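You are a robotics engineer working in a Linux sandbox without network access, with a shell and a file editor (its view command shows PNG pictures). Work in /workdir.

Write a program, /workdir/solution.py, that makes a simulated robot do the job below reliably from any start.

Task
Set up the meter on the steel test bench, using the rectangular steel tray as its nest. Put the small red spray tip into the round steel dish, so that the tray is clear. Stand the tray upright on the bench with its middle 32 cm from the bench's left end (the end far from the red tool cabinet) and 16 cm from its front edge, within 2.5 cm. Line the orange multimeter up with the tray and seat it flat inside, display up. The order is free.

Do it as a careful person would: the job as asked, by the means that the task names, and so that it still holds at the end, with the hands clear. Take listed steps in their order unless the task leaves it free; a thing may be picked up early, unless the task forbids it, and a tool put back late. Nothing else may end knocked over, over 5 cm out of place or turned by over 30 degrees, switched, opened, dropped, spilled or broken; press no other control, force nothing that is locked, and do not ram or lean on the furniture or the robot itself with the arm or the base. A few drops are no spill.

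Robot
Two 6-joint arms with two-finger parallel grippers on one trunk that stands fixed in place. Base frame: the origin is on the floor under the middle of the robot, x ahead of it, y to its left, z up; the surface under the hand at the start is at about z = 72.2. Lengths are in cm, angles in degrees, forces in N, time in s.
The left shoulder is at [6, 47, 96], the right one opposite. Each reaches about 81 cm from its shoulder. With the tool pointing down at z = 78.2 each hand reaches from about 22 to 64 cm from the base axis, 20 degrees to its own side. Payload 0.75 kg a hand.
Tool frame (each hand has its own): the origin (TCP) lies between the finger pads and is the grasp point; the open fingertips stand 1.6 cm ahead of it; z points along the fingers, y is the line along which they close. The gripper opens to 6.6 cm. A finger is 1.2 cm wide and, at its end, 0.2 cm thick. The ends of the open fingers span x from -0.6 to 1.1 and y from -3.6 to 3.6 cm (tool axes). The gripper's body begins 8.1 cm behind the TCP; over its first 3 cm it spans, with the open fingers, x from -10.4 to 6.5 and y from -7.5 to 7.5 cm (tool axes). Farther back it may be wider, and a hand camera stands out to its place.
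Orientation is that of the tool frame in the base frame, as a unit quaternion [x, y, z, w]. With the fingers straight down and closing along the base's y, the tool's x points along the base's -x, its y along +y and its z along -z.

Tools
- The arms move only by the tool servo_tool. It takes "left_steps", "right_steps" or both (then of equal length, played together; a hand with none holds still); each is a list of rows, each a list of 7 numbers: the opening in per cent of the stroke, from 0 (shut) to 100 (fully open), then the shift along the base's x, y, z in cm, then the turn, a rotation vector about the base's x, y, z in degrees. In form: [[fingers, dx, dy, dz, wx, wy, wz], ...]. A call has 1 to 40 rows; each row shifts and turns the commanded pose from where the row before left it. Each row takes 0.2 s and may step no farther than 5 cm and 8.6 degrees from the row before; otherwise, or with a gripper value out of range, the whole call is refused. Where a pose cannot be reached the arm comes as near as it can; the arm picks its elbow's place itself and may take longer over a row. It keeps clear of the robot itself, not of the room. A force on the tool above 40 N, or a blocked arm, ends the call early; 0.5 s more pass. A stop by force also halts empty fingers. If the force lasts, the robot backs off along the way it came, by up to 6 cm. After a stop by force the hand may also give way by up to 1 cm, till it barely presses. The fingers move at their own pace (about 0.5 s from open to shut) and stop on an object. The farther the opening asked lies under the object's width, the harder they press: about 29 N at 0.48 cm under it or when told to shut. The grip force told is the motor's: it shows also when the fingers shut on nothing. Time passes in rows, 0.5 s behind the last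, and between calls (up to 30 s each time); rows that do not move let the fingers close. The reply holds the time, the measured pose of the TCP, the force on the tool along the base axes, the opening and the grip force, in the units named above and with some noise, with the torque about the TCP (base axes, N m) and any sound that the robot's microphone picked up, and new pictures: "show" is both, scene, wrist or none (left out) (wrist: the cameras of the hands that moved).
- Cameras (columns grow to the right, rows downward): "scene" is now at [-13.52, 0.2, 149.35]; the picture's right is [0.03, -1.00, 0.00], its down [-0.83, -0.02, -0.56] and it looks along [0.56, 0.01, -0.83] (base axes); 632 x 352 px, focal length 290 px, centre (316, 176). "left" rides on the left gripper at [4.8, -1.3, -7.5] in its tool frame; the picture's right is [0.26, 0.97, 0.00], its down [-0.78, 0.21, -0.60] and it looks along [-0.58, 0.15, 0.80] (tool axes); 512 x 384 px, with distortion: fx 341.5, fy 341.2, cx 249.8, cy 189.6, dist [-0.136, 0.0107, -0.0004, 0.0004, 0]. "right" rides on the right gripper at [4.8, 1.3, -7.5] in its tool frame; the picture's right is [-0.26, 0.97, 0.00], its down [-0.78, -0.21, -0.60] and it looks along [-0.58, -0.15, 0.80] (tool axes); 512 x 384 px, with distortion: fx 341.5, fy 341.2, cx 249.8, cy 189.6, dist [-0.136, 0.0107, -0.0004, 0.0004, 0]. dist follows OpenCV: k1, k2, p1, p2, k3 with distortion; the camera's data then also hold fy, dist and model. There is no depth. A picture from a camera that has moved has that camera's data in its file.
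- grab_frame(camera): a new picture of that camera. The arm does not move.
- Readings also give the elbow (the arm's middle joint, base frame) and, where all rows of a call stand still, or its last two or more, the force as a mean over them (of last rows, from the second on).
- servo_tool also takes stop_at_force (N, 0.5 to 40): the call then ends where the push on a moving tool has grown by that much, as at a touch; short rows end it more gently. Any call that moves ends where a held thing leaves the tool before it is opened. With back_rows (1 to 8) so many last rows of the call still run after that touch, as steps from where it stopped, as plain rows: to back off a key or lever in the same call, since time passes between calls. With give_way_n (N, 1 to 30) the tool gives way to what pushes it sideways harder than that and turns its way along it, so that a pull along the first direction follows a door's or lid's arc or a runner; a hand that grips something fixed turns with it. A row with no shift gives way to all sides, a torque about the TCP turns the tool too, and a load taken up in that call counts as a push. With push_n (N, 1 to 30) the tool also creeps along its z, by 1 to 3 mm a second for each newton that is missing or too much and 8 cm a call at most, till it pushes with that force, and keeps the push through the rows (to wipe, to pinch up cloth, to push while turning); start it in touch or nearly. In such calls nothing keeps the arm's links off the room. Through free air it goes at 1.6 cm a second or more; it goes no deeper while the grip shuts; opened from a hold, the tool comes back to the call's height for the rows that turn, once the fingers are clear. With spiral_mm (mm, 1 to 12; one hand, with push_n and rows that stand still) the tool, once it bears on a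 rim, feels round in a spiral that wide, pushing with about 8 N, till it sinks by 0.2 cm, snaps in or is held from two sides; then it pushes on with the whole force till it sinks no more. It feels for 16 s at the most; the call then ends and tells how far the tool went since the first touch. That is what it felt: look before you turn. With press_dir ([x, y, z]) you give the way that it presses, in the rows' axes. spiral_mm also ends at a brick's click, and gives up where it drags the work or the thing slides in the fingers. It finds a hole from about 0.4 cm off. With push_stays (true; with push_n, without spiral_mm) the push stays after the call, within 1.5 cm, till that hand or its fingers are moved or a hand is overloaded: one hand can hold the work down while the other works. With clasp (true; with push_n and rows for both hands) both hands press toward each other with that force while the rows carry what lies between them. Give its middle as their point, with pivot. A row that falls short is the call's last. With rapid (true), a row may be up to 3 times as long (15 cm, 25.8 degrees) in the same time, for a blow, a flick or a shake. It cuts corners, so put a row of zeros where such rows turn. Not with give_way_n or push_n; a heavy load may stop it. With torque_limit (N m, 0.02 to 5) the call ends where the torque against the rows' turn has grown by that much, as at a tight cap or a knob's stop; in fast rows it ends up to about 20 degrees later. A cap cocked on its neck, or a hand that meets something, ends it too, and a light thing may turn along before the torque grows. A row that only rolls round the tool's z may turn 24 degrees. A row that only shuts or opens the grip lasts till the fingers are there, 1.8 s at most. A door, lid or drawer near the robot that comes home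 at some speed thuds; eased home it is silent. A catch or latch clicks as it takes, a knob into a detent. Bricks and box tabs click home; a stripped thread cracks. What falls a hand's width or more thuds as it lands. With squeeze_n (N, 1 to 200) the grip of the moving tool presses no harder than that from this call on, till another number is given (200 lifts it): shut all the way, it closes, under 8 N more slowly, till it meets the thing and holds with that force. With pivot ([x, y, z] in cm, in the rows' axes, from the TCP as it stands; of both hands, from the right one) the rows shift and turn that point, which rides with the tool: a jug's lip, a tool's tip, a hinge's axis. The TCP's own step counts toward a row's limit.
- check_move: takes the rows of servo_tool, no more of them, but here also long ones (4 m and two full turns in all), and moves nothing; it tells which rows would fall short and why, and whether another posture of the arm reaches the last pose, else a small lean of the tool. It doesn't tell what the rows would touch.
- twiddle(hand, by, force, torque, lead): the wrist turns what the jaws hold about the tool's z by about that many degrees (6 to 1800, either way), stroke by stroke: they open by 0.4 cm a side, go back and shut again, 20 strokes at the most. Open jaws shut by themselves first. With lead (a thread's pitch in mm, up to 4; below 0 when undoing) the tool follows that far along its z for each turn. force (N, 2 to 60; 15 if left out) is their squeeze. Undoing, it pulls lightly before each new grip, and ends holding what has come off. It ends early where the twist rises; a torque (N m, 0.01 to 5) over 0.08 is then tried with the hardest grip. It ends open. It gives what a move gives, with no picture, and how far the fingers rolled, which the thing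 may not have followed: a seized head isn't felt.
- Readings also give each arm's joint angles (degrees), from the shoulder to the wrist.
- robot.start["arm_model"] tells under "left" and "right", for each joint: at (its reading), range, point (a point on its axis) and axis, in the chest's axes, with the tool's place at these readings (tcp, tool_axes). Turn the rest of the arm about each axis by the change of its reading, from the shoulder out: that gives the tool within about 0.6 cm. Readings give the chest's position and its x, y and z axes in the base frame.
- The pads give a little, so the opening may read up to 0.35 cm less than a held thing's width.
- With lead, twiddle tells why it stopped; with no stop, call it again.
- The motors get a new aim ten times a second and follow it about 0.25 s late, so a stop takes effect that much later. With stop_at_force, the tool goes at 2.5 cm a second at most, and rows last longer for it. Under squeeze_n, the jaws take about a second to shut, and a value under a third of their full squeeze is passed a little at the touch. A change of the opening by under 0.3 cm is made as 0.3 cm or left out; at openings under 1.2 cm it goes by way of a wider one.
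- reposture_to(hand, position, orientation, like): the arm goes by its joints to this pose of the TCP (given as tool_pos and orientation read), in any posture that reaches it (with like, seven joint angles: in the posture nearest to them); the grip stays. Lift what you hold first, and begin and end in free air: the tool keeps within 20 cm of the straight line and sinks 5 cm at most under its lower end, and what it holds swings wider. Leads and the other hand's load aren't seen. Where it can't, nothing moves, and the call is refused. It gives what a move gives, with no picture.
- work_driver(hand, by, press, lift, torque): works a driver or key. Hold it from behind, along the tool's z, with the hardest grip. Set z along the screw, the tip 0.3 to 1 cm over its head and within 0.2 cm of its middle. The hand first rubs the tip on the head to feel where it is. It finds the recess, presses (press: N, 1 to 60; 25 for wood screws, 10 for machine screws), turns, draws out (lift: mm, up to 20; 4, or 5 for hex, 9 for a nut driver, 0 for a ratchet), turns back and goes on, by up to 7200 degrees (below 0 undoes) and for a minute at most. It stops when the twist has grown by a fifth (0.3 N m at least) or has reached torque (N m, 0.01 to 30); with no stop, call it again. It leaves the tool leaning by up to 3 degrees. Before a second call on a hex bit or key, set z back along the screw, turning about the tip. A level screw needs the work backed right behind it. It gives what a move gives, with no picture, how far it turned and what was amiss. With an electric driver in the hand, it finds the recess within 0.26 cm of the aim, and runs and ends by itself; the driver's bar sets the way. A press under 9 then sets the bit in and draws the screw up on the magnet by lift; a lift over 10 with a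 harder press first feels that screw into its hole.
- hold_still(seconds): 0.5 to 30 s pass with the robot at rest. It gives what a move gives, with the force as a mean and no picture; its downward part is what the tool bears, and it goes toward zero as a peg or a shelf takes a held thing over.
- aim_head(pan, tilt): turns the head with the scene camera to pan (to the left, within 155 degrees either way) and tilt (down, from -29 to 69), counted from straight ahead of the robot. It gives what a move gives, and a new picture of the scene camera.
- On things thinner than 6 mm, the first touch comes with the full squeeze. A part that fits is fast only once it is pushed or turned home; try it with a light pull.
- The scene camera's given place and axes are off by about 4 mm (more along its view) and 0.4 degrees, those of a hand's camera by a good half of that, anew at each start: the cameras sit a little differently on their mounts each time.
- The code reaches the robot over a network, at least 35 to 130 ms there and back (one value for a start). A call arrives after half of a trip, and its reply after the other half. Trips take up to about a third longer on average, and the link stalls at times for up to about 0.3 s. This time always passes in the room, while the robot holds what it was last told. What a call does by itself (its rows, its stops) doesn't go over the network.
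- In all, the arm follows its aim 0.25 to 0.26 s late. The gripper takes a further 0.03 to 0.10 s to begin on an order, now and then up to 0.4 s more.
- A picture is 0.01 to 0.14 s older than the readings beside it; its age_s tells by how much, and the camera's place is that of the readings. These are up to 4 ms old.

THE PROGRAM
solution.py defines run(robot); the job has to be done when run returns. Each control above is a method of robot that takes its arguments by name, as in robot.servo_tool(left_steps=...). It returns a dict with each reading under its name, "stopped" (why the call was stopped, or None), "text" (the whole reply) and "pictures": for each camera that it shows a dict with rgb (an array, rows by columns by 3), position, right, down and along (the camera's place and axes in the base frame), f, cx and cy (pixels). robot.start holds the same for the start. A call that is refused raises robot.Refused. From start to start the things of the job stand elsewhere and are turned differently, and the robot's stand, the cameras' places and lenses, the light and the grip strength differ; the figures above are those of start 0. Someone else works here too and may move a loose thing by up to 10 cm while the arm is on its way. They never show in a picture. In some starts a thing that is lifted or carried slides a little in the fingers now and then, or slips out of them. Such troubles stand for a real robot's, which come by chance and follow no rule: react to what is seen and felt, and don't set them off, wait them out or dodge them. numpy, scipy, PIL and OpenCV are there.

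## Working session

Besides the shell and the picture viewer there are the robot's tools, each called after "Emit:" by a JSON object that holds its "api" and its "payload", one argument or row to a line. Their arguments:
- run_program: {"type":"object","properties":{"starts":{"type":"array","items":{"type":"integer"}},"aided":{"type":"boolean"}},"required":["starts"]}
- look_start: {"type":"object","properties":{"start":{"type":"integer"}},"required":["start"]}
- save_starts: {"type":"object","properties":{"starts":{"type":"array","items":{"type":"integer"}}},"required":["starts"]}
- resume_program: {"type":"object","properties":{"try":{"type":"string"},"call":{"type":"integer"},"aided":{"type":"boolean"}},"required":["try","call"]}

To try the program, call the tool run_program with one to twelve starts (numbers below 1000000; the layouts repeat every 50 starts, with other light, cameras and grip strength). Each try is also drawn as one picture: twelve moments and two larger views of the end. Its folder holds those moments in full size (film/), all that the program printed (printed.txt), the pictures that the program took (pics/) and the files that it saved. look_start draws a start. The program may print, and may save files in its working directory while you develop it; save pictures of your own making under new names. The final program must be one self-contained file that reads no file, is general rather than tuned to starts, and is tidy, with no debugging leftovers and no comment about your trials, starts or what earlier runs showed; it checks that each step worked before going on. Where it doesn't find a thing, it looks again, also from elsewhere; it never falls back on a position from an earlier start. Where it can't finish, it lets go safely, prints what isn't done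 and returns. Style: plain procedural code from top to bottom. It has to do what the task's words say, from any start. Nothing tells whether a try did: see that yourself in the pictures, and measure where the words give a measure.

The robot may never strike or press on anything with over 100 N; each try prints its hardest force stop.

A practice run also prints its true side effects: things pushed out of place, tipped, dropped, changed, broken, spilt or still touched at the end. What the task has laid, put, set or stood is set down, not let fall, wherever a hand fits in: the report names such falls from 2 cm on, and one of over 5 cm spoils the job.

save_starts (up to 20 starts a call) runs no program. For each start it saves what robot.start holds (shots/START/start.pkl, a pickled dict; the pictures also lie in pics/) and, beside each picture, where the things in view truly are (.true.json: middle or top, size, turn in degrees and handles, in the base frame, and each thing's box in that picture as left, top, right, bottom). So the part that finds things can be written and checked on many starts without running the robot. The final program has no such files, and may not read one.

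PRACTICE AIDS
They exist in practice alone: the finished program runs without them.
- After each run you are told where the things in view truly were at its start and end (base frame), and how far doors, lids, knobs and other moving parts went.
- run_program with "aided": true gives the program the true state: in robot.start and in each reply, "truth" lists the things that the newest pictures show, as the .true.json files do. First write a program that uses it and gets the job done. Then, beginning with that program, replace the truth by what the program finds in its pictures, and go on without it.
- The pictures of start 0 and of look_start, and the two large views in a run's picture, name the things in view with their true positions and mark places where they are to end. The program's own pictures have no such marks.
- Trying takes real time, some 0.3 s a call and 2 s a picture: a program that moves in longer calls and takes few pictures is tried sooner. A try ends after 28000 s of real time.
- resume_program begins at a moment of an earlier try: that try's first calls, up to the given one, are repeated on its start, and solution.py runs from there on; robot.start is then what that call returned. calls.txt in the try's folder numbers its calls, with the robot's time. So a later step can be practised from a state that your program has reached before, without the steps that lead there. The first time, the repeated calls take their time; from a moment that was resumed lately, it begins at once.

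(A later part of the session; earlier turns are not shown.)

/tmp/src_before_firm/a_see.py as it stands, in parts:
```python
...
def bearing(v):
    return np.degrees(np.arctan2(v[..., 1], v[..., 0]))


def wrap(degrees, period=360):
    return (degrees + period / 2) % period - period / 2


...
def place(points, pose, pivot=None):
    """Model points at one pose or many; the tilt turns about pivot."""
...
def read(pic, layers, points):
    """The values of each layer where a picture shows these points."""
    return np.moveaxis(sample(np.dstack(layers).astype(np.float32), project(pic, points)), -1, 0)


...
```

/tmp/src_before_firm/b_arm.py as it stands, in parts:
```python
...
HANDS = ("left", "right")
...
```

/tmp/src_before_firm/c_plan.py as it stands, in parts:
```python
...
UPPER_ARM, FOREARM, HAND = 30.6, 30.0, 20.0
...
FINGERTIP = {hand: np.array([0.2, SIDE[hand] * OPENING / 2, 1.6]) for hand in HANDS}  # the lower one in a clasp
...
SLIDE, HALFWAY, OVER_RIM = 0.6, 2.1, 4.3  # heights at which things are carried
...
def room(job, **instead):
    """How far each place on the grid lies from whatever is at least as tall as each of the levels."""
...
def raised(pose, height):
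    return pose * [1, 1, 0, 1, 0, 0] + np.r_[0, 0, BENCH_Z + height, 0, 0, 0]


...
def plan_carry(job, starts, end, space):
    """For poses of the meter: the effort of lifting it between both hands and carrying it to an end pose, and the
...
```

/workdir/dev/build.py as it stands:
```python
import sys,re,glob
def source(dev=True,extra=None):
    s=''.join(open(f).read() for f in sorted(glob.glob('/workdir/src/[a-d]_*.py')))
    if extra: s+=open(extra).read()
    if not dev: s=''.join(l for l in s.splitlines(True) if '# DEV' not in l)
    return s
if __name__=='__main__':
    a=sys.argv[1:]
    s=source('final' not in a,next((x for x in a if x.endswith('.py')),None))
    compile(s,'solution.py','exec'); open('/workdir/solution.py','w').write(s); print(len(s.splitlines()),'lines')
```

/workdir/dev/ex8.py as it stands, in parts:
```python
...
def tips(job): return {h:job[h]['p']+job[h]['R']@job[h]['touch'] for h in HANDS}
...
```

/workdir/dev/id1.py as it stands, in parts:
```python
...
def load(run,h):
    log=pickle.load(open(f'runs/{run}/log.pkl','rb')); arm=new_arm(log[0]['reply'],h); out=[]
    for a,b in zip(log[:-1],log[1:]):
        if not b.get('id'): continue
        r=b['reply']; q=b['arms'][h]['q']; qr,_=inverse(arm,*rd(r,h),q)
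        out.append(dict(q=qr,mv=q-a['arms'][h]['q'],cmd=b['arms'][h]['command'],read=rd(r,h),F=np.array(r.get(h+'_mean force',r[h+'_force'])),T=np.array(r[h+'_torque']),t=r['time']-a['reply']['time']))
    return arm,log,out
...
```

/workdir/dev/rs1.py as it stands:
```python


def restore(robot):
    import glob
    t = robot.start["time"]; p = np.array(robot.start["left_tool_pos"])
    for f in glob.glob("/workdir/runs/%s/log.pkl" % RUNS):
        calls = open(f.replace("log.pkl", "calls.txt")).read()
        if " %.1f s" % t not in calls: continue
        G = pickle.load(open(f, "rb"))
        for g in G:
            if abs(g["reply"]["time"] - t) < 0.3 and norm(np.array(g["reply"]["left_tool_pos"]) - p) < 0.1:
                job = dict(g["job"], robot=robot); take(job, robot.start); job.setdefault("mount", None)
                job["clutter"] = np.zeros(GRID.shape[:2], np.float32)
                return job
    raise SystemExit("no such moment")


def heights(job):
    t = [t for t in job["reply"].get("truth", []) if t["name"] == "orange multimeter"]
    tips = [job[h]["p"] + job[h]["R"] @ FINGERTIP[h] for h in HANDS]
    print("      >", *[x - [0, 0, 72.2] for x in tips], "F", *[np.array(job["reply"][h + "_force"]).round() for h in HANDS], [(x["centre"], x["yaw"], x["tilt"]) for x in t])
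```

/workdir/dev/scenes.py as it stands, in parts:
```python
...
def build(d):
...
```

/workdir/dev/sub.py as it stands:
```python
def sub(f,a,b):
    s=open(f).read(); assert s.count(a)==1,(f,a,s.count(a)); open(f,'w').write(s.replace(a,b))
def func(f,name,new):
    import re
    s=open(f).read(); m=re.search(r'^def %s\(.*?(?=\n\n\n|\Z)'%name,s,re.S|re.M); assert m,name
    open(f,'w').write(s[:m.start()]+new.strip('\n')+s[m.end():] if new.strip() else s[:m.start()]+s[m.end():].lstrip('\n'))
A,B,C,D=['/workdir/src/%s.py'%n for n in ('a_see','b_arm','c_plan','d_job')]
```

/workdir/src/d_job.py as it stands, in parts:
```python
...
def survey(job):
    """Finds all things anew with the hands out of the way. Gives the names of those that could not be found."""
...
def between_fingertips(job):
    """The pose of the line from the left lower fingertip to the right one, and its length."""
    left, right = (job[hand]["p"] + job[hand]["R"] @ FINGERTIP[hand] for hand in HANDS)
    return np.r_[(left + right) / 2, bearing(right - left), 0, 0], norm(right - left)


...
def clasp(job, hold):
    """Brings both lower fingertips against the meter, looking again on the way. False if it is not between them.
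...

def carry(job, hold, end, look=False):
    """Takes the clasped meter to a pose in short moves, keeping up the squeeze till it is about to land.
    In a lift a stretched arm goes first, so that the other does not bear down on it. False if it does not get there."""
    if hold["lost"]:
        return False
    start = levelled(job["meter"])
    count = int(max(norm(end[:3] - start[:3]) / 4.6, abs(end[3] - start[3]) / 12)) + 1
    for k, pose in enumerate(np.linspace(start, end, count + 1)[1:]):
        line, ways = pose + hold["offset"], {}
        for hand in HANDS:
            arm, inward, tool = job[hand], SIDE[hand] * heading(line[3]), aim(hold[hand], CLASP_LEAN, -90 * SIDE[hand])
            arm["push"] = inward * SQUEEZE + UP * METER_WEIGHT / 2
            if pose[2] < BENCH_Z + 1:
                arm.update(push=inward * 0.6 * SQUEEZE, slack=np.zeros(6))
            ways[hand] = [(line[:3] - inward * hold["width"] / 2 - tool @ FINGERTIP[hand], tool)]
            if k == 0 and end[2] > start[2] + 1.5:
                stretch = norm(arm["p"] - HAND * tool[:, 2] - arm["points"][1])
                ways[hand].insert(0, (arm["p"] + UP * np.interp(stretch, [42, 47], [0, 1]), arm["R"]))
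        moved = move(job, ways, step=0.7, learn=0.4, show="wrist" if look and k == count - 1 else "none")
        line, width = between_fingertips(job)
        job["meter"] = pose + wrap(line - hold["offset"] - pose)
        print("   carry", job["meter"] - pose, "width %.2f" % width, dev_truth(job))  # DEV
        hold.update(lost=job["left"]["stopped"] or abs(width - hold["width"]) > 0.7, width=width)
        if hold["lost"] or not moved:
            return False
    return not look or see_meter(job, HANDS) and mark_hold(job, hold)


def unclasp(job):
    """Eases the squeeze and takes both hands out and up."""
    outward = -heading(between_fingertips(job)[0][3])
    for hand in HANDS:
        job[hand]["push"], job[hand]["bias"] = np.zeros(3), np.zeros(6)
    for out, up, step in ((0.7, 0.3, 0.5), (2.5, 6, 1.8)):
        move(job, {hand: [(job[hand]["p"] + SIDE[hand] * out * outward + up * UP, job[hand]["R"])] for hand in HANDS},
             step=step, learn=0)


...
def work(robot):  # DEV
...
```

```bash
cd /workdir; cat > dev/slip2.py <<'E'
import glob,re,numpy as np,pickle,sys
sys.path.insert(0,'/workdir/dev')
import build
exec(build.source(False))
np.set_printoptions(precision=2,suppress=True,linewidth=200)
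rows=[]
for f in sys.argv[1:]:
    L=open(f+'/dev.txt').read().splitlines()
    G=pickle.load(open(f+'/log.pkl','rb'))
    i=[i for i,l in enumerate(L) if 'carry_meter' in l]
    if not i: continue
    out=[];last=None;ks=[]
    for l in L[i[-1]:]:
        m=re.match(r'   #(\d+)',l)
        if m: last=int(m.group(1))
        if l.startswith('   hold'):
            pose=np.array([float(x) for x in re.findall(r'\[([^]]*)\]',l)[1].split()])
            k=last if out else last+2
            job=G[k]['job']; ks.append(k)
            R=(place(np.eye(3),pose)-pose[:3])
            out.append([((job[h]['p']+job[h]['R']@FINGERTIP[h])-pose[:3])@R[2] for h in HANDS])
    out=np.array(out)
    job=G[ks[1]]['job']; tips=[job[h]['p']+job[h]['R']@FINGERTIP[h] for h in HANDS]
    lean=[np.degrees(np.arccos(-job[h]['R'][2,2])) for h in HANDS]
    toe=[bearing(job[h]['R'][:,2]) for h in HANDS]
    xz=[np.degrees(np.arcsin(job[h]['R'][2,0])) for h in HANDS]
    rows.append((out[-1,1]-out[0,1],f[5:],'lift %.2f'%(out[1,1]-out[0,1]),'dz %.2f dx %.2f'%(tips[0][2]-tips[1][2],tips[0][0]-tips[1][0]),np.array(lean).round(),np.array(toe).round(),np.array(xz).round(),'w %.2f'%between_fingertips(job)[1],'hdg %d'%wrap(pose[3]), np.array(G[ks[0]]['reply']['right_force']).round(),np.array(G[ks[1]]['reply']['right_force']).round()))
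for r in sorted(rows,key=lambda r:r[0]): print('%.2f'%r[0],*r[1:])
E
python3 dev/slip2.py runs/049* runs/05[012]*
```

```text
-0.08 052_start321 lift -0.03 dz 1.37 dx -0.03 [53. 52.] [-90.  91.] [-0.  0.] w 9.82 hdg 89 [ -3. -17.   2.] [ 13.  -8. -18.]
-0.06 049_start132 lift -0.08 dz -0.29 dx 1.28 [52. 52.] [-90.  84.] [-0. -1.] w 10.24 hdg 89 [ -4. -17.   1.] [  8.  -7. -15.]
-0.06 050_start283 lift -0.09 dz -0.13 dx 1.26 [52. 52.] [-96.  89.] [-0. -0.] w 9.95 hdg 88 [ -6. -19.  -0.] [  9.  -5. -14.]
-0.06 049_start78 lift -0.14 dz 0.64 dx -0.04 [53. 52.] [-90.  90.] [-0.  0.] w 9.76 hdg 89 [  0. -12.   0.] [  7.  -6. -14.]
-0.06 052_start322 lift -0.06 dz -0.10 dx 0.14 [52. 52.] [-91.  90.] [-0.  0.] w 9.51 hdg -90 [ -2. -16.  -1.] [  9.  -9. -12.]
-0.05 052_start326 lift -0.04 dz 0.80 dx 0.02 [52. 52.] [-90.  89.] [-0.  0.] w 10.23 hdg -89 [ -2. -15.   0.] [ 12.  -9. -17.]
-0.04 049_start82 lift -0.03 dz 0.77 dx -0.29 [53. 52.] [-89.  86.] [-0.  0.] w 9.82 hdg 89 [ -2. -18.   1.] [ 10.  -6. -16.]
-0.04 050_start254 lift -0.03 dz -0.25 dx 0.07 [52. 52.] [-89.  90.] [-0. -0.] w 9.45 hdg 89 [ -8. -20.   3.] [ 12. -10. -14.]
-0.04 051_start300 lift -0.10 dz -0.36 dx 0.50 [52. 52.] [-91.  93.] [ 0. -0.] w 10.01 hdg 88 [ -2. -17.   1.] [  8.  -6. -12.]
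-0.03 051_start307 lift -0.11 dz 0.51 dx 0.38 [53. 52.] [-91.  89.] [0. 0.] w 9.40 hdg 88 [ -3. -16.   2.] [  0. -14. -13.]
-0.03 051_start315 lift -0.03 dz 0.09 dx -0.18 [52. 52.] [-92.  92.] [ 0. -0.] w 10.12 hdg 88 [ -5. -17.   2.] [ 10.  -4. -14.]
-0.03 049_start116 lift -0.03 dz 0.59 dx 0.49 [52. 52.] [-91.  90.] [0. 0.] w 9.77 hdg 88 [ -5. -18.   0.] [ 13.  -8. -16.]
-0.02 052_start315 lift -0.04 dz 0.04 dx -0.18 [52. 52.] [-95.  89.] [ 0. -1.] w 10.17 hdg 88 [ -4. -16.   4.] [  9.  -4. -13.]
-0.02 051_start310 lift -0.03 dz 0.67 dx 0.06 [53. 52.] [-94.  91.] [-0.  0.] w 9.69 hdg -91 [ -4. -16.   0.] [  7.  -6. -16.]
-0.01 051_start314 lift 0.00 dz -0.01 dx -0.06 [52. 52.] [-89.  91.] [-0.  0.] w 9.82 hdg -89 [ -1. -12.  -1.] [ 10.  -7. -14.]
-0.01 052_start310 lift -0.07 dz 0.65 dx 0.18 [52. 52.] [-94.  91.] [0. 0.] w 9.71 hdg -92 [ -2. -16.  -0.] [  7.  -6. -15.]
0.01 052_start319 lift -0.10 dz 0.16 dx -0.09 [52. 52.] [-91.  88.] [-0. -1.] w 10.12 hdg -91 [  2. -16.   2.] [  6.  -9. -14.]
0.02 051_start312 lift 0.05 dz -0.72 dx 0.05 [52. 52.] [-91.  90.] [0. 0.] w 9.27 hdg -94 [ -6. -17.  -4.] [ 13.  -8. -12.]
0.04 049_start222 lift 0.01 dz 0.55 dx 0.52 [52. 52.] [-94.  91.] [-0.  0.] w 10.02 hdg -94 [ -6. -17.   0.] [  9.  -5. -14.]
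0.05 050_start287 lift -0.09 dz 0.98 dx 0.32 [53. 52.] [-90.  89.] [-0. -0.] w 10.07 hdg 88 [ -1. -19.   1.] [  5.  -8. -17.]
0.05 052_start320 lift 0.01 dz 0.94 dx 0.12 [53. 51.] [-89.  90.] [-0. -0.] w 9.48 hdg -90 [ -2. -18.  -1.] [ 12.  -9. -18.]
0.05 050_start288 lift -0.01 dz 0.05 dx 0.23 [52. 52.] [-95.  90.] [ 0. -0.] w 9.81 hdg -91 [ -4. -18.  -0.] [ 10.  -5. -14.]
0.06 049_start86 lift -0.02 dz 1.08 dx 0.52 [53. 52.] [-85.  85.] [-1. -0.] w 9.76 hdg -87 [ -3. -17.   2.] [ 12.  -8. -17.]
0.06 052_start324 lift 0.01 dz 0.44 dx 0.21 [52. 52.] [-90.  85.] [-1. -0.] w 9.73 hdg 89 [ -1. -18.   1.] [  8.  -6. -16.]
0.07 051_start305 lift 0.05 dz 0.41 dx 0.46 [52. 52.] [-90.  89.] [-1. -0.] w 9.87 hdg 88 [ -6. -15.   3.] [ 13.  -6. -15.]
0.10 051_start301 lift -0.04 dz 1.29 dx 0.73 [53. 52.] [-79.  86.] [-1.  0.] w 10.04 hdg 86 [ -0. -15.  -2.] [ 11.  -6. -16.]
0.11 049_start89 lift 0.16 dz 0.72 dx -0.14 [52. 52.] [-89.  91.] [-0.  0.] w 9.80 hdg 90 [  1. -16.  -2.] [ 13.  -6. -16.]
0.15 052_start323 lift 0.08 dz 0.55 dx 0.04 [53. 52.] [-90.  90.] [-0. -0.] w 10.31 hdg -94 [  1. -14.  -1.] [ 10.  -3. -15.]
0.25 050_start253 lift 0.05 dz 1.54 dx -0.28 [53. 51.] [-89.  91.] [-0.  1.] w 9.79 hdg -91 [ -4. -16.   3.] [ 10.  -9. -17.]
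0.26 051_start317 lift 0.20 dz 0.95 dx 0.21 [53. 52.] [-95.  90.] [0. 0.] w 9.92 hdg -90 [ -4. -14.   2.] [ 11.  -6. -17.]
0.26 051_start311 lift 0.30 dz 0.85 dx -0.60 [53. 52.] [-90.  90.] [-0.  0.] w 10.14 hdg 88 [  0. -15.  -0.] [  9.  -4. -16.]
0.52 051_start308 lift 0.55 dz 0.45 dx 0.39 [52. 52.] [-91.  89.] [-0. -0.] w 10.00 hdg 86 [ -2. -17.  -3.] [  9.  -7. -14.]
0.63 051_start313 lift 0.65 dz 1.24 dx 0.23 [53. 51.] [-90.  90.] [-0.  0.] w 10.16 hdg 89 [  1. -14.   0.] [  5.  -4. -16.]
0.71 050_start256 lift 0.37 dz 1.55 dx -0.08 [53. 51.] [-94.  90.] [-1.  0.] w 10.19 hdg -89 [  3. -14.  -5.] [ 10.  -4. -18.]
0.75 052_start201 lift 0.59 dz 0.64 dx -0.15 [52. 52.] [-86.  84.] [-0. -0.] w 10.08 hdg 86 [ -3. -13.  -0.] [ 11.  -5. -16.]
0.77 050_start280 lift 0.58 dz 1.35 dx -0.02 [53. 52.] [-90.  90.] [-0.  0.] w 10.03 hdg 89 [ -6. -20.   3.] [  9.  -6. -16.]
0.90 050_start289 lift 0.60 dz 0.83 dx -1.31 [52. 51.] [-89.  96.] [0. 0.] w 9.74 hdg 90 [  1. -14.   0.] [ 10. -12. -15.]
0.94 052_start289 lift 0.85 dz 0.08 dx 0.09 [52. 52.] [-90.  90.] [-0.  0.] w 9.69 hdg 89 [-10. -21.   4.] [ 12.  -9. -16.]
0.95 050_start259 lift 0.70 dz 0.59 dx 1.08 [52. 52.] [-90.  85.] [-1. -0.] w 9.55 hdg -93 [ -4. -19.  -1.] [  8. -10. -16.]
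0.96 049_start81 lift 0.98 dz 0.93 dx 0.24 [53. 52.] [-90.  85.] [-0. -0.] w 9.97 hdg -94 [ -6. -18.   4.] [  9.  -4. -15.]
1.02 050_start285 lift 0.91 dz 0.51 dx 0.25 [52. 52.] [-95.  90.] [0. 1.] w 9.70 hdg -89 [  4. -13.  -2.] [ 11.  -9. -16.]
1.25 050_start252 lift 0.34 dz 1.05 dx -0.57 [53. 51.] [-90.  95.] [0. 1.] w 9.71 hdg 91 [ -3. -16.   2.] [ 12.  -6. -17.]
1.29 052_start318 lift 0.91 dz 1.22 dx -0.28 [53. 51.] [-85.  84.] [-0. -0.] w 10.15 hdg -87 [ -6. -18.   2.] [ 12.  -5. -17.]
1.55 050_start284 lift 1.12 dz 0.65 dx 0.20 [52. 52.] [-90.  90.] [-0.  0.] w 9.83 hdg 88 [ -1. -15.  -1.] [  8.  -4. -17.]
```

```bash
cd /workdir; cat dev/rs1.py > /tmp/e2.py; cat >> /tmp/e2.py <<'E'
import inspect
FIRST = 1.0
SRC = open("/workdir/src/d_job.py").read()
exec(SRC[SRC.index("def carry(job"):SRC.index("def unclasp")].replace("[0, 1]), arm", "[0, FIRST]), arm"))
def contact(job):
    pose = job["meter"]; R = (place(np.eye(3), pose) - pose[:3])
    tips = [job[h]["p"] + job[h]["R"] @ FINGERTIP[h] for h in HANDS]
    return np.array([(t - pose[:3]) @ R[2] for t in tips] + [tips[0][2] - tips[1][2]])
carry_meter0 = carry_meter
def carry_meter(job, action):
    global FIRST, SQUEEZE
    home = job["meter"].copy()
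    for FIRST, SQUEEZE in [(0.45, 11), (0, 11), (1, 11), (0.45, 9.5), (0, 11), (0.45, 11), (1, 11), (0.45, 9.5)]:
        effort, towards = plan_carry(job, job["meter"][None], job["tray"], room(job, meter=None, tip=None))
        hold = {"lost": False, **{hand: towards[hand][0] for hand in HANDS}}
        for h in HANDS: job[h]["stopped"] = False
        if clasp(job, hold):
            c0 = contact(job); st = norm(job["left"]["p"] - HAND * job["left"]["R"][:, 2] - job["left"]["points"][1])
            ok = carry(job, hold, raised(job["meter"], OVER_RIM), look=True); c1 = contact(job)
            ok2 = ok and carry(job, hold, raised(job["meter"] + [1.2, 4, 0, 0, 0, 0], OVER_RIM), look=True); c2 = contact(job)
            print("RES first %.2f sq %.1f stretch %.1f" % (FIRST, SQUEEZE, st), "ok", ok, ok2, "stop", job["left"]["stopped"], "lift", c1 - c0 * [1, 1, 0], "side", c2 - c0 * [1, 1, 0])
            for h in (OVER_RIM, HALFWAY, 0.2): carry(job, hold, raised(home, h))
        unclasp(job)
        if survey(job): break
    raise SystemExit
def run(robot):
    import contextlib
    with open("dev.txt", "w") as f, contextlib.redirect_stdout(f):
        try: work(robot)
        except SystemExit: pass
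E
python3 dev/build.py /tmp/e2.py
```

```text
1583 lines
```

Emit:
{"api": "run_program", "payload": {
  "starts": [318,284,201,285,301,312]
}}

```text
start 318: the program ran to its end; ended at 431 s after 179 calls; force stops 0; side effects: none; picture: runs/055_start318/film.png
truly, at the start (base frame, cm): red spray tip middle [42.0, 20.5, 74.0], turned -90.0 degrees; parts dish top [63.6, 8.9, 73.6], turned -4.0 degrees; steel drip tray middle [42.0, 20.5, 73.9], turned -90.0 degrees; the steel test bench top [47.0, 10.0, 72.2], turned -90.0 degrees; orange multimeter middle [34.4, -15.3, 75.0], turned -89.0 degrees; drip tray top [42.0, 20.5, 72.6], turned -90.0 degrees
truly, at the end (base frame, cm): red spray tip middle [65.1, 8.3, 75.0], turned -30.0 degrees; parts dish top [63.6, 8.9, 73.6], turned -4.0 degrees; steel drip tray middle [41.7, 5.1, 73.9], turned -93.0 degrees; the steel test bench top [47.0, 10.0, 72.2], turned -90.0 degrees; orange multimeter middle [34.6, -8.8, 75.0], turned -81.0 degrees; drip tray top [41.7, 5.1, 72.6], turned -93.0 degrees; brass hose nipple middle [32.0, -41.2, 73.9], turned -50.0 degrees; motor shaft middle [37.8, -64.4, 83.5], turned to 0.0 degrees (shut 0.0, open 360.0); brass hose union middle [46.0, -40.8, 73.7], turned -110.0 degrees
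truly, parts that move: motor shaft turns from 0 (shut) to 360 (open) degrees: 0 at the start, 0 to 0 on the way, 0 at the end

start 284: the program ran to its end; ended at 458 s after 187 calls; force stops 0; side effects: none; picture: runs/055_start284/film.png
truly, at the start (base frame, cm): red spray tip middle [37.0, 19.4, 74.0], turned -90.0 degrees; parts dish top [58.3, 8.3, 73.6], turned -13.0 degrees; steel drip tray middle [37.0, 19.4, 73.9], turned -90.0 degrees; the steel test bench top [42.0, 10.0, 72.2], turned -90.0 degrees; orange multimeter middle [28.8, -11.8, 75.0], turned 41.0 degrees; drip tray top [37.0, 19.4, 72.6], turned -90.0 degrees; steel parts dish middle [58.3, 8.3, 74.3], turned -13.0 degrees; black spray gun middle [50.3, -26.3, 73.8], turned -80.0 degrees; black filter housing middle [67.0, -21.0, 76.6], turned -90.0 degrees; brass hose nipple middle [27.0, -41.2, 73.9], turned -50.0 degrees; brass hose union middle [41.0, -42.0, 73.7], turned -110.0 degrees
truly, at the end (base frame, cm): red spray tip middle [59.3, 8.5, 75.0], turned -58.0 degrees; parts dish top [58.3, 8.3, 73.6], turned -13.0 degrees; steel drip tray middle [37.1, 4.7, 73.9], turned -90.0 degrees; the steel test bench top [42.0, 10.0, 72.2], turned -90.0 degrees; orange multimeter middle [31.5, -10.6, 75.0], turned 89.0 degrees; drip tray top [37.1, 4.7, 72.6], turned -90.0 degrees; brass hose nipple middle [27.0, -41.2, 73.9], turned -50.0 degrees; motor shaft middle [32.8, -64.4, 83.5], turned to 0.0 degrees (shut 0.0, open 360.0); brass hose union middle [41.0, -42.0, 73.7], turned -110.0 degrees; black spray gun middle [50.3, -26.3, 73.8], turned -80.0 degrees
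truly, parts that move: motor shaft turns from 0 (shut) to 360 (open) degrees: 0 at the start, 0 to 0 on the way, 0 at the end

start 201: the program ran to its end; ended at 395 s after 171 calls; force stops 3, the hardest at 40 N; side effects: none; picture: runs/055_start201/film.png
truly, at the start (base frame, cm): red spray tip middle [47.0, 20.5, 74.0], turned -90.0 degrees; parts dish top [67.1, 14.0, 73.6], turned -113.0 degrees; steel drip tray middle [47.0, 20.5, 73.9], turned -90.0 degrees; the steel test bench top [52.0, 10.0, 72.2], turned -90.0 degrees; orange multimeter middle [38.0, -13.0, 75.0], turned 77.0 degrees; drip tray top [47.0, 20.5, 72.6], turned -90.0 degrees; steel parts dish middle [67.1, 14.0, 74.3], turned -113.0 degrees
truly, at the end (base frame, cm): red spray tip middle [65.9, 15.5, 75.0], turned -57.0 degrees; parts dish top [67.1, 14.0, 73.6], turned -113.0 degrees; steel drip tray middle [46.9, 4.9, 73.9], turned -91.0 degrees; the steel test bench top [52.0, 10.0, 72.2], turned -90.0 degrees; orange multimeter middle [38.3, -10.3, 75.0], turned 91.0 degrees; drip tray top [46.9, 4.9, 72.6], turned -91.0 degrees; brass hose nipple middle [37.0, -41.2, 73.9], turned -50.0 degrees; motor shaft middle [42.8, -64.4, 83.5], turned to 0.0 degrees (shut 0.0, open 360.0); brass hose union middle [51.0, -40.9, 73.7], turned -110.0 degrees
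truly, parts that move: motor shaft turns from 0 (shut) to 360 (open) degrees: 0 at the start, 0 to 0 on the way, 0 at the end

start 285: the program ran to its end; ended at 468 s after 189 calls; force stops 0; side effects: none; picture: runs/055_start285/film.png
truly, at the start (base frame, cm): red spray tip middle [39.2, 17.0, 74.0], turned -90.0 degrees; parts dish top [53.8, -4.3, 73.6], turned 72.0 degrees; steel drip tray middle [39.2, 17.0, 73.9], turned -90.0 degrees; the steel test bench top [37.0, 10.0, 72.2], turned -90.0 degrees; orange multimeter middle [31.8, -19.5, 75.0], turned -120.0 degrees; drip tray top [39.2, 17.0, 72.6], turned -90.0 degrees; steel parts dish middle [53.8, -4.3, 74.3], turned 72.0 degrees; black spray gun middle [52.5, -28.7, 73.8], turned -80.0 degrees
truly, at the end (base frame, cm): red spray tip middle [54.3, -4.1, 75.0], turned -112.0 degrees; parts dish top [53.8, -4.3, 73.6], turned 72.0 degrees; steel drip tray middle [31.9, 4.7, 73.9], turned -90.0 degrees; the steel test bench top [37.0, 10.0, 72.2], turned -90.0 degrees; orange multimeter middle [30.9, -10.8, 75.0], turned -87.0 degrees; drip tray top [31.9, 4.7, 72.6], turned -90.0 degrees; brass hose nipple middle [22.0, -41.2, 73.9], turned -50.0 degrees; motor shaft middle [27.8, -64.4, 83.5], turned to 0.0 degrees (shut 0.0, open 360.0); brass hose union middle [43.2, -44.4, 73.7], turned -110.0 degrees; black spray gun middle [52.5, -28.7, 73.8], turned -80.0 degrees
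truly, parts that move: motor shaft turns from 0 (shut) to 360 (open) degrees: 0 at the start, 0 to 0 on the way, 0 at the end; drive isolator turns from 0 (shut) to 90 (open) degrees: 0 at the start, 0 to 0 on the way, 0 at the end

start 301: the program ran to its end; ended at 437 s after 180 calls; force stops 2, the hardest at 40 N; side effects: none; picture: runs/055_start301/film.png
truly, at the start (base frame, cm): red spray tip middle [47.0, 20.5, 74.0], turned -90.0 degrees; parts dish top [67.1, 14.0, 73.6], turned -113.0 degrees; steel drip tray middle [47.0, 20.5, 73.9], turned -90.0 degrees; the steel test bench top [52.0, 10.0, 72.2], turned -90.0 degrees; orange multimeter middle [38.0, -13.0, 75.0], turned 77.0 degrees; drip tray top [47.0, 20.5, 72.6], turned -90.0 degrees; steel parts dish middle [67.1, 14.0, 74.3], turned -113.0 degrees
truly, at the end (base frame, cm): red spray tip middle [65.5, 14.2, 75.0], turned -41.0 degrees; parts dish top [67.1, 14.0, 73.6], turned -113.0 degrees; steel drip tray middle [47.1, 5.4, 73.9], turned -90.0 degrees; the steel test bench top [52.0, 10.0, 72.2], turned -90.0 degrees; orange multimeter middle [36.9, -10.1, 75.0], turned 89.0 degrees; drip tray top [47.1, 5.4, 72.6], turned -90.0 degrees; brass hose nipple middle [37.0, -41.2, 73.9], turned -50.0 degrees; motor shaft middle [42.8, -64.4, 83.5], turned to 0.0 degrees (shut 0.0, open 360.0); brass hose union middle [51.0, -40.9, 73.7], turned -110.0 degrees
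truly, parts that move: motor shaft turns from 0 (shut) to 360 (open) degrees: 0 at the start, 0 to 0 on the way, 0 at the end

start 312: the program ran to its end; ended at 477 s after 189 calls; force stops 3, the hardest at 40 N; side effects: none; picture: runs/055_start312/film.png
truly, at the start (base frame, cm): red spray tip middle [37.0, 13.0, 74.0], turned -90.0 degrees; parts dish top [58.1, 1.1, 73.6], turned 2.0 degrees; steel drip tray middle [37.0, 13.0, 73.9], turned -90.0 degrees; the steel test bench top [42.0, 10.0, 72.2], turned -90.0 degrees; orange multimeter middle [31.3, -26.7, 75.0], turned -158.0 degrees; drip tray top [37.0, 13.0, 72.6], turned -90.0 degrees; steel parts dish middle [58.1, 1.1, 74.3], turned 2.0 degrees; brass hose nipple middle [27.0, -41.2, 73.9], turned -50.0 degrees; black spray gun middle [50.3, -32.6, 73.8], turned -80.0 degrees
truly, at the end (base frame, cm): parts dish top [58.1, 1.1, 73.6], turned 2.0 degrees; steel drip tray middle [36.5, 4.8, 73.9], turned -91.0 degrees; the steel test bench top [42.0, 10.0, 72.2], turned -90.0 degrees; orange multimeter middle [30.3, -11.2, 75.0], turned -99.0 degrees; drip tray top [36.5, 4.8, 72.6], turned -91.0 degrees; brass hose nipple middle [27.0, -41.2, 73.9], turned -50.0 degrees; motor shaft middle [32.8, -64.4, 83.5], turned to 0.0 degrees (shut 0.0, open 360.0); brass hose union middle [41.0, -48.3, 73.7], turned -110.0 degrees; black spray gun middle [50.3, -32.6, 73.8], turned -80.0 degrees
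truly, parts that move: motor shaft turns from 0 (shut) to 360 (open) degrees: 0 at the start, 0 to 0 on the way, 0 at the end
```

```bash
cd /workdir; for d in runs/055_*; do echo $d; grep -E "^RES|Stopped" $d/dev.txt | cut -c1-120 | sed 's/: the force on the tool passed.*//' ; done
```

```text
runs/055_start201
RES first 0.45 sq 11.0 stretch 48.4 ok True True stop False lift [-0.09  0.34  0.88] side [-0.03  0.65 -0.65]
Stopped: stopped in row 7 (left hand)
RES first 0.00 sq 11.0 stretch 48.7 ok False False stop True lift [-1.35  1.35 -2.63] side [-1.35  1.35 -2.63]
RES first 1.00 sq 11.0 stretch 47.6 ok True True stop False lift [-0.01  0.58  0.38] side [-0.04  0.58 -0.61]
RES first 0.45 sq 9.5 stretch 48.1 ok True True stop False lift [-0.11  0.7   0.39] side [-0.07  0.72  0.06]
Stopped: stopped in row 7 (left hand)
RES first 0.00 sq 11.0 stretch 47.9 ok False False stop True lift [-1.29  1.29 -2.33] side [-1.29  1.29 -2.33]
Stopped: stopped in row 6 (left hand)
RES first 0.45 sq 11.0 stretch 48.3 ok False False stop True lift [-1.07  1.07 -1.97] side [-1.07  1.07 -1.97]
RES first 1.00 sq 11.0 stretch 47.5 ok True True stop False lift [-0.01  0.6   1.21] side [-0.56  0.31 -0.52]
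RES first 0.45 sq 9.5 stretch 48.2 ok True True stop False lift [-0.11  0.58  0.17] side [-0.06  0.61  0.03]
runs/055_start284
RES first 0.45 sq 11.0 stretch 46.2 ok True True stop False lift [-0.06  1.09  0.78] side [-0.08  1.15 -0.32]
RES first 0.00 sq 11.0 stretch 45.9 ok True True stop False lift [-0.09 -0.09  0.76] side [-0.24 -0.06 -0.29]
RES first 1.00 sq 11.0 stretch 46.1 ok True True stop False lift [-0.12  0.8   0.83] side [-0.17  0.91 -0.23]
RES first 0.45 sq 9.5 stretch 46.0 ok True True stop False lift [-0.12 -0.03  0.72] side [-0.1  -0.03  0.  ]
RES first 0.00 sq 11.0 stretch 46.1 ok True True stop False lift [-0.09 -0.05  0.63] side [-0.17 -0.05 -0.3 ]
RES first 0.45 sq 11.0 stretch 46.0 ok True True stop False lift [-0.21  1.07  1.15] side [-0.09  1.11 -0.3 ]
RES first 1.00 sq 11.0 stretch 46.3 ok True True stop False lift [-0.06  0.87  0.69] side [-0.04  0.97 -0.4 ]
RES first 0.45 sq 9.5 stretch 46.2 ok True True stop False lift [-0.1  -0.04  0.62] side [-0.16 -0.02 -0.26]
runs/055_start285
RES first 0.45 sq 11.0 stretch 45.5 ok True True stop False lift [-0.06 -0.02  0.92] side [-0.09 -0.01 -0.46]
RES first 0.00 sq 11.0 stretch 45.4 ok True True stop False lift [-0.14 -0.04  0.52] side [-0.12 -0.01 -0.32]
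RES first 1.00 sq 11.0 stretch 45.4 ok True True stop False lift [-0.15  0.34  0.74] side [-0.16  0.46 -0.4 ]
RES first 0.45 sq 9.5 stretch 45.2 ok True True stop False lift [-0.03  0.    0.9 ] side [ 0.    0.04 -0.56]
RES first 0.00 sq 11.0 stretch 45.2 ok True True stop False lift [-0.05  0.64  1.23] side [-0.04  0.67 -0.25]
RES first 0.45 sq 11.0 stretch 45.2 ok True True stop False lift [-0.01  0.39  1.2 ] side [-0.    0.49 -0.39]
RES first 1.00 sq 11.0 stretch 45.2 ok True True stop False lift [-0.05  0.41  1.11] side [-0.04  0.57 -0.36]
RES first 0.45 sq 9.5 stretch 45.2 ok True True stop False lift [-0.12  0.03  0.85] side [-0.15 -0.03 -0.24]
runs/055_start301
RES first 0.45 sq 11.0 stretch 48.0 ok True True stop False lift [-0.04 -0.01  0.85] side [ 0.02  0.01 -0.61]
RES first 0.00 sq 11.0 stretch 47.9 ok True True stop False lift [-0.07 -0.11  0.82] side [-0.04 -0.07 -0.77]
RES first 1.00 sq 11.0 stretch 47.9 ok True True stop False lift [-0.06 -0.02  1.11] side [-0.    0.   -0.81]
RES first 0.45 sq 9.5 stretch 47.8 ok True True stop False lift [-0.04 -0.01  1.09] side [ 0.01 -0.02 -0.59]
Stopped: stopped in row 7 (left hand)
RES first 0.00 sq 11.0 stretch 47.8 ok False False stop True lift [-1.38  1.38 -2.6 ] side [-1.38  1.38 -2.6 ]
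RES first 0.45 sq 11.0 stretch 47.0 ok True True stop False lift [-0.08 -0.01  0.48] side [-0.08 -0.06 -0.  ]
Stopped: stopped in row 8 (left hand)
RES first 1.00 sq 11.0 stretch 47.8 ok False False stop True lift [-1.76  1.76 -3.47] side [-1.76  1.76 -3.47]
RES first 0.45 sq 9.5 stretch 46.8 ok True True stop False lift [-0.07 -0.05  0.45] side [-0.04 -0.02 -0.11]
runs/055_start312
Stopped: stopped in row 8 (left hand)
RES first 0.45 sq 11.0 stretch 45.9 ok False False stop True lift [-1.72  1.72 -3.24] side [-1.72  1.72 -3.24]
Stopped: stopped in row 6 (left hand)
RES first 0.00 sq 11.0 stretch 45.0 ok False False stop True lift [-1.32  1.32 -2.58] side [-1.32  1.32 -2.58]
RES first 1.00 sq 11.0 stretch 44.4 ok True True stop False lift [-0.09 -0.   -0.41] side [-0.04  0.03  0.19]
RES first 0.45 sq 9.5 stretch 45.7 ok True True stop False lift [-0.09 -0.04 -0.4 ] side [-0.09 -0.07  0.14]
Stopped: stopped in row 7 (left hand)
RES first 0.00 sq 11.0 stretch 45.8 ok False False stop True lift [-1.55  1.55 -2.86] side [-1.55  1.55 -2.86]
RES first 0.45 sq 11.0 stretch 45.2 ok True True stop False lift [-0.05  0.   -0.04] side [-0.03  0.    0.12]
RES first 1.00 sq 11.0 stretch 45.7 ok True True stop False lift [-0.09 -0.07  0.02] side [-0.06 -0.06  0.28]
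RES first 0.45 sq 9.5 stretch 45.9 ok True True stop False lift [-0.06 -0.04 -0.31] side [-0.05 -0.07  0.43]
runs/055_start318
RES first 0.45 sq 11.0 stretch 45.7 ok True True stop False lift [-0.01  1.27  0.62] side [-0.06  1.3   0.09]
RES first 0.00 sq 11.0 stretch 45.6 ok True True stop False lift [0.04 1.24 0.7 ] side [-0.01  1.28 -0.03]
RES first 1.00 sq 11.0 stretch 45.6 ok True True stop False lift [-0.08  1.38  1.23] side [-0.04  1.51 -0.15]
RES first 0.45 sq 9.5 stretch 45.6 ok True True stop False lift [-0.02  0.01  0.8 ] side [0.01 0.   0.03]
RES first 0.00 sq 11.0 stretch 45.8 ok True True stop False lift [-0.05  0.94  0.9 ] side [-0.1   1.28 -0.12]
RES first 0.45 sq 11.0 stretch 45.6 ok True True stop False lift [-0.03  1.06  0.89] side [-0.05  1.04 -0.28]
RES first 1.00 sq 11.0 stretch 45.7 ok True True stop False lift [-0.07  1.45  0.54] side [-0.03  1.4  -0.04]
RES first 0.45 sq 9.5 stretch 45.8 ok False False stop False lift [ 0.05 -0.05  0.6 ] side [ 0.05 -0.05  0.6 ]
```

```bash
cd /workdir; grep -B8 "RES first 0.45 sq 9.5 stretch 45.8" runs/055_start318/dev.txt | cut -c1-200; sed -i 's/for FIRST, SQUEEZE in .*/for FIRST, SQUEEZE in [(0.6, 8.5), (0.6, 7.5), (0.6, 6.5), (0.6, 5.5), (1, 8.5), (1, 7.5), (0.3, 8.5), (0.3, 7.5)]:/' /tmp/e2.py; python3 - <<'E'
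s=open('/tmp/e2.py').read()
s=s.replace('''            for h in (OVER_RIM, HALFWAY, 0.2): carry(job, hold, raised(home, h))
''','''            oks = [carry(job, hold, raised(home, h), look=h > 1) for h in (OVER_RIM, HALFWAY)]; c3 = contact(job)
            print("RES      back", oks, c3 - c0 * [1, 1, 0], carry(job, hold, raised(home, 0.2)))
''')
open('/tmp/e2.py','w').write(s)
E
python3 dev/build.py /tmp/e2.py
```

```text
   observe left meter [-0.06  0.04  0.1  -0.03  0.27  0.08] view 0.75 found 1.00 chi 0.3 [0.08 0.08 0.16 0.44 0.53 0.54]
   observe right meter [-0.06 -0.07  0.09  0.01 -0.26  0.11] view 0.77 found 0.88 chi 0.3 [0.11 0.11 0.19 0.53 0.65 0.76]
   #170 l [-0.35 -0.13 -0.15] [101.  27. -31.] F15 r [-0.04 -0.19 -0.04] [102.  41. -60.] F13
   #171 l [-0.57 -0.1  -0.3 ] [102.  27. -31.] F16 r [-0.04 -0.12 -0.11] [102.  41. -60.] F13
   #172 r [-0.21  0.51  0.17] [102.  40. -59.] F25
   hold [ 0.67  0.01  3.2  -2.46  0.    0.  ] width 10.26 [ 34.32  -8.88  72.2  -89.35   0.    -0.  ] 
   #175 l [ 0.33  0.67 -1.46] [ 90.  28. -18.] F9 r [-0.02 -0.76 -0.86] [ 95.  40. -49.] F14
   carry [-0.13  0.04  1.14  2.12  0.    0.  ] width 8.65 
RES first 0.45 sq 9.5 stretch 45.8 ok False False stop False lift [ 0.05 -0.05  0.6 ] side [ 0.05 -0.05  0.6 ]
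1584 lines
```

Emit:
{"api": "run_program", "payload": {
  "starts": [318,284,201,285,301,312],
  "aided": true
}}

```text
start 318: the program ran to its end; ended at 436 s after 169 calls; force stops 0; side effects: none; picture: runs/056_start318/film.png
truly, at the start (base frame, cm): red spray tip middle [42.0, 20.5, 74.0], turned -90.0 degrees; parts dish top [63.6, 8.9, 73.6], turned -4.0 degrees; steel drip tray middle [42.0, 20.5, 73.9], turned -90.0 degrees; the steel test bench top [47.0, 10.0, 72.2], turned -90.0 degrees; orange multimeter middle [34.4, -15.3, 75.0], turned -89.0 degrees; drip tray top [42.0, 20.5, 72.6], turned -90.0 degrees
truly, at the end (base frame, cm): red spray tip middle [64.6, 8.7, 75.0], turned -28.0 degrees; parts dish top [63.6, 8.9, 73.6], turned -4.0 degrees; steel drip tray middle [40.6, 2.4, 73.9], turned -94.0 degrees; the steel test bench top [47.0, 10.0, 72.2], turned -90.0 degrees; orange multimeter middle [32.9, -9.4, 75.0], turned -92.0 degrees; drip tray top [40.6, 2.4, 72.6], turned -94.0 degrees; brass hose nipple middle [32.0, -41.2, 73.9], turned -50.0 degrees; motor shaft middle [37.8, -64.4, 83.5], turned to 0.0 degrees (shut 0.0, open 360.0); brass hose union middle [46.0, -40.8, 73.7], turned -110.0 degrees
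truly, parts that move: motor shaft turns from 0 (shut) to 360 (open) degrees: 0 at the start, 0 to 0 on the way, 0 at the end

start 284: the program ran to its end; ended at 447 s after 177 calls; force stops 0; side effects: none; picture: runs/056_start284/film.png
truly, at the start (base frame, cm): red spray tip middle [37.0, 19.4, 74.0], turned -90.0 degrees; parts dish top [58.3, 8.3, 73.6], turned -13.0 degrees; steel drip tray middle [37.0, 19.4, 73.9], turned -90.0 degrees; the steel test bench top [42.0, 10.0, 72.2], turned -90.0 degrees; orange multimeter middle [28.8, -11.8, 75.0], turned 41.0 degrees; drip tray top [37.0, 19.4, 72.6], turned -90.0 degrees; steel parts dish middle [58.3, 8.3, 74.3], turned -13.0 degrees; black spray gun middle [50.3, -26.3, 73.8], turned -80.0 degrees; black filter housing middle [67.0, -21.0, 76.6], turned -90.0 degrees; brass hose nipple middle [27.0, -41.2, 73.9], turned -50.0 degrees; brass hose union middle [41.0, -42.0, 73.7], turned -110.0 degrees
truly, at the end (base frame, cm): red spray tip middle [57.7, 9.7, 75.0], turned -58.0 degrees; parts dish top [58.3, 8.3, 73.6], turned -13.0 degrees; steel drip tray middle [37.1, 6.0, 73.9], turned -87.0 degrees; the steel test bench top [42.0, 10.0, 72.2], turned -90.0 degrees; orange multimeter middle [31.4, -10.9, 75.0], turned 88.0 degrees; drip tray top [37.1, 6.0, 72.6], turned -87.0 degrees; brass hose nipple middle [27.0, -41.2, 73.9], turned -50.0 degrees; motor shaft middle [32.8, -64.4, 83.5], turned to 0.0 degrees (shut 0.0, open 360.0); brass hose union middle [41.0, -42.0, 73.7], turned -110.0 degrees; black spray gun middle [50.3, -26.3, 73.8], turned -80.0 degrees
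truly, parts that move: motor shaft turns from 0 (shut) to 360 (open) degrees: 0 at the start, 0 to 0 on the way, 0 at the end

start 201: the program ran to its end; ended at 432 s after 172 calls; force stops 0; side effects: none; picture: runs/056_start201/film.png
truly, at the start (base frame, cm): red spray tip middle [47.0, 20.5, 74.0], turned -90.0 degrees; parts dish top [67.1, 14.0, 73.6], turned -113.0 degrees; steel drip tray middle [47.0, 20.5, 73.9], turned -90.0 degrees; the steel test bench top [52.0, 10.0, 72.2], turned -90.0 degrees; orange multimeter middle [38.0, -13.0, 75.0], turned 77.0 degrees; drip tray top [47.0, 20.5, 72.6], turned -90.0 degrees; steel parts dish middle [67.1, 14.0, 74.3], turned -113.0 degrees
truly, at the end (base frame, cm): red spray tip middle [66.3, 15.4, 75.0], turned -42.0 degrees; parts dish top [67.1, 14.0, 73.6], turned -113.0 degrees; steel drip tray middle [46.4, 6.6, 73.9], turned -94.0 degrees; the steel test bench top [52.0, 10.0, 72.2], turned -90.0 degrees; orange multimeter middle [37.1, -10.3, 75.0], turned 90.0 degrees; drip tray top [46.4, 6.6, 72.6], turned -94.0 degrees; brass hose nipple middle [37.0, -41.2, 73.9], turned -50.0 degrees; motor shaft middle [42.8, -64.4, 83.5], turned to 0.0 degrees (shut 0.0, open 360.0); brass hose union middle [51.0, -40.9, 73.7], turned -110.0 degrees
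truly, parts that move: motor shaft turns from 0 (shut) to 360 (open) degrees: 0 at the start, 0 to 0 on the way, 0 at the end

start 285: the program ran to its end; ended at 447 s after 174 calls; force stops 0; side effects: none; picture: runs/056_start285/film.png
truly, at the start (base frame, cm): red spray tip middle [39.2, 17.0, 74.0], turned -90.0 degrees; parts dish top [53.8, -4.3, 73.6], turned 72.0 degrees; steel drip tray middle [39.2, 17.0, 73.9], turned -90.0 degrees; the steel test bench top [37.0, 10.0, 72.2], turned -90.0 degrees; orange multimeter middle [31.8, -19.5, 75.0], turned -120.0 degrees; drip tray top [39.2, 17.0, 72.6], turned -90.0 degrees; steel parts dish middle [53.8, -4.3, 74.3], turned 72.0 degrees; black spray gun middle [52.5, -28.7, 73.8], turned -80.0 degrees
truly, at the end (base frame, cm): red spray tip middle [54.5, -4.4, 75.0], turned -108.0 degrees; parts dish top [53.8, -4.3, 73.6], turned 72.0 degrees; steel drip tray middle [32.1, 4.8, 73.9], turned -89.0 degrees; the steel test bench top [37.0, 10.0, 72.2], turned -90.0 degrees; orange multimeter middle [30.7, -11.1, 75.0], turned -86.0 degrees; drip tray top [32.1, 4.8, 72.6], turned -89.0 degrees; motor shaft middle [27.8, -64.4, 83.5], turned to 0.0 degrees (shut 0.0, open 360.0); brass hose nipple middle [22.0, -41.2, 73.9], turned -50.0 degrees; brass hose union middle [43.2, -44.4, 73.7], turned -110.0 degrees; black spray gun middle [52.5, -28.7, 73.8], turned -80.0 degrees
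truly, parts that move: motor shaft turns from 0 (shut) to 360 (open) degrees: 0 at the start, 0 to 0 on the way, 0 at the end; drive isolator turns from 0 (shut) to 90 (open) degrees: 0 at the start, 0 to 0 on the way, 0 at the end

start 301: the program ran to its end; ended at 425 s after 173 calls; force stops 0; side effects: none; picture: runs/056_start301/film.png
truly, at the start (base frame, cm): red spray tip middle [47.0, 20.5, 74.0], turned -90.0 degrees; parts dish top [67.1, 14.0, 73.6], turned -113.0 degrees; steel drip tray middle [47.0, 20.5, 73.9], turned -90.0 degrees; the steel test bench top [52.0, 10.0, 72.2], turned -90.0 degrees; orange multimeter middle [38.0, -13.0, 75.0], turned 77.0 degrees; drip tray top [47.0, 20.5, 72.6], turned -90.0 degrees; steel parts dish middle [67.1, 14.0, 74.3], turned -113.0 degrees
truly, at the end (base frame, cm): red spray tip middle [66.0, 15.9, 75.0], turned -55.0 degrees; parts dish top [67.1, 14.0, 73.6], turned -113.0 degrees; steel drip tray middle [47.3, 5.4, 73.9], turned -92.0 degrees; the steel test bench top [52.0, 10.0, 72.2], turned -90.0 degrees; orange multimeter middle [38.0, -10.3, 75.0], turned 91.0 degrees; drip tray top [47.3, 5.4, 72.6], turned -92.0 degrees; brass hose nipple middle [37.0, -41.2, 73.9], turned -50.0 degrees; motor shaft middle [42.8, -64.4, 83.5], turned to 0.0 degrees (shut 0.0, open 360.0); brass hose union middle [51.0, -40.9, 73.7], turned -110.0 degrees
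truly, parts that move: motor shaft turns from 0 (shut) to 360 (open) degrees: 0 at the start, 0 to 0 on the way, 0 at the end

start 312: the program ran to its end; ended at 478 s after 186 calls; force stops 0; side effects: none; picture: runs/056_start312/film.png
truly, at the start (base frame, cm): red spray tip middle [37.0, 13.0, 74.0], turned -90.0 degrees; parts dish top [58.1, 1.1, 73.6], turned 2.0 degrees; steel drip tray middle [37.0, 13.0, 73.9], turned -90.0 degrees; the steel test bench top [42.0, 10.0, 72.2], turned -90.0 degrees; orange multimeter middle [31.3, -26.7, 75.0], turned -158.0 degrees; drip tray top [37.0, 13.0, 72.6], turned -90.0 degrees; steel parts dish middle [58.1, 1.1, 74.3], turned 2.0 degrees; brass hose nipple middle [27.0, -41.2, 73.9], turned -50.0 degrees; black spray gun middle [50.3, -32.6, 73.8], turned -80.0 degrees
truly, at the end (base frame, cm): parts dish top [58.1, 1.1, 73.6], turned 2.0 degrees; steel drip tray middle [36.7, 5.0, 73.9], turned -91.0 degrees; the steel test bench top [42.0, 10.0, 72.2], turned -90.0 degrees; orange multimeter middle [29.5, -11.1, 75.0], turned -95.0 degrees; drip tray top [36.7, 5.0, 72.6], turned -91.0 degrees; brass hose nipple middle [27.0, -41.2, 73.9], turned -50.0 degrees; motor shaft middle [32.8, -64.4, 83.5], turned to 0.0 degrees (shut 0.0, open 360.0); brass hose union middle [41.0, -48.3, 73.7], turned -110.0 degrees; black spray gun middle [50.3, -32.6, 73.8], turned -80.0 degrees
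truly, parts that move: motor shaft turns from 0 (shut) to 360 (open) degrees: 0 at the start, 0 to 0 on the way, 0 at the end
```

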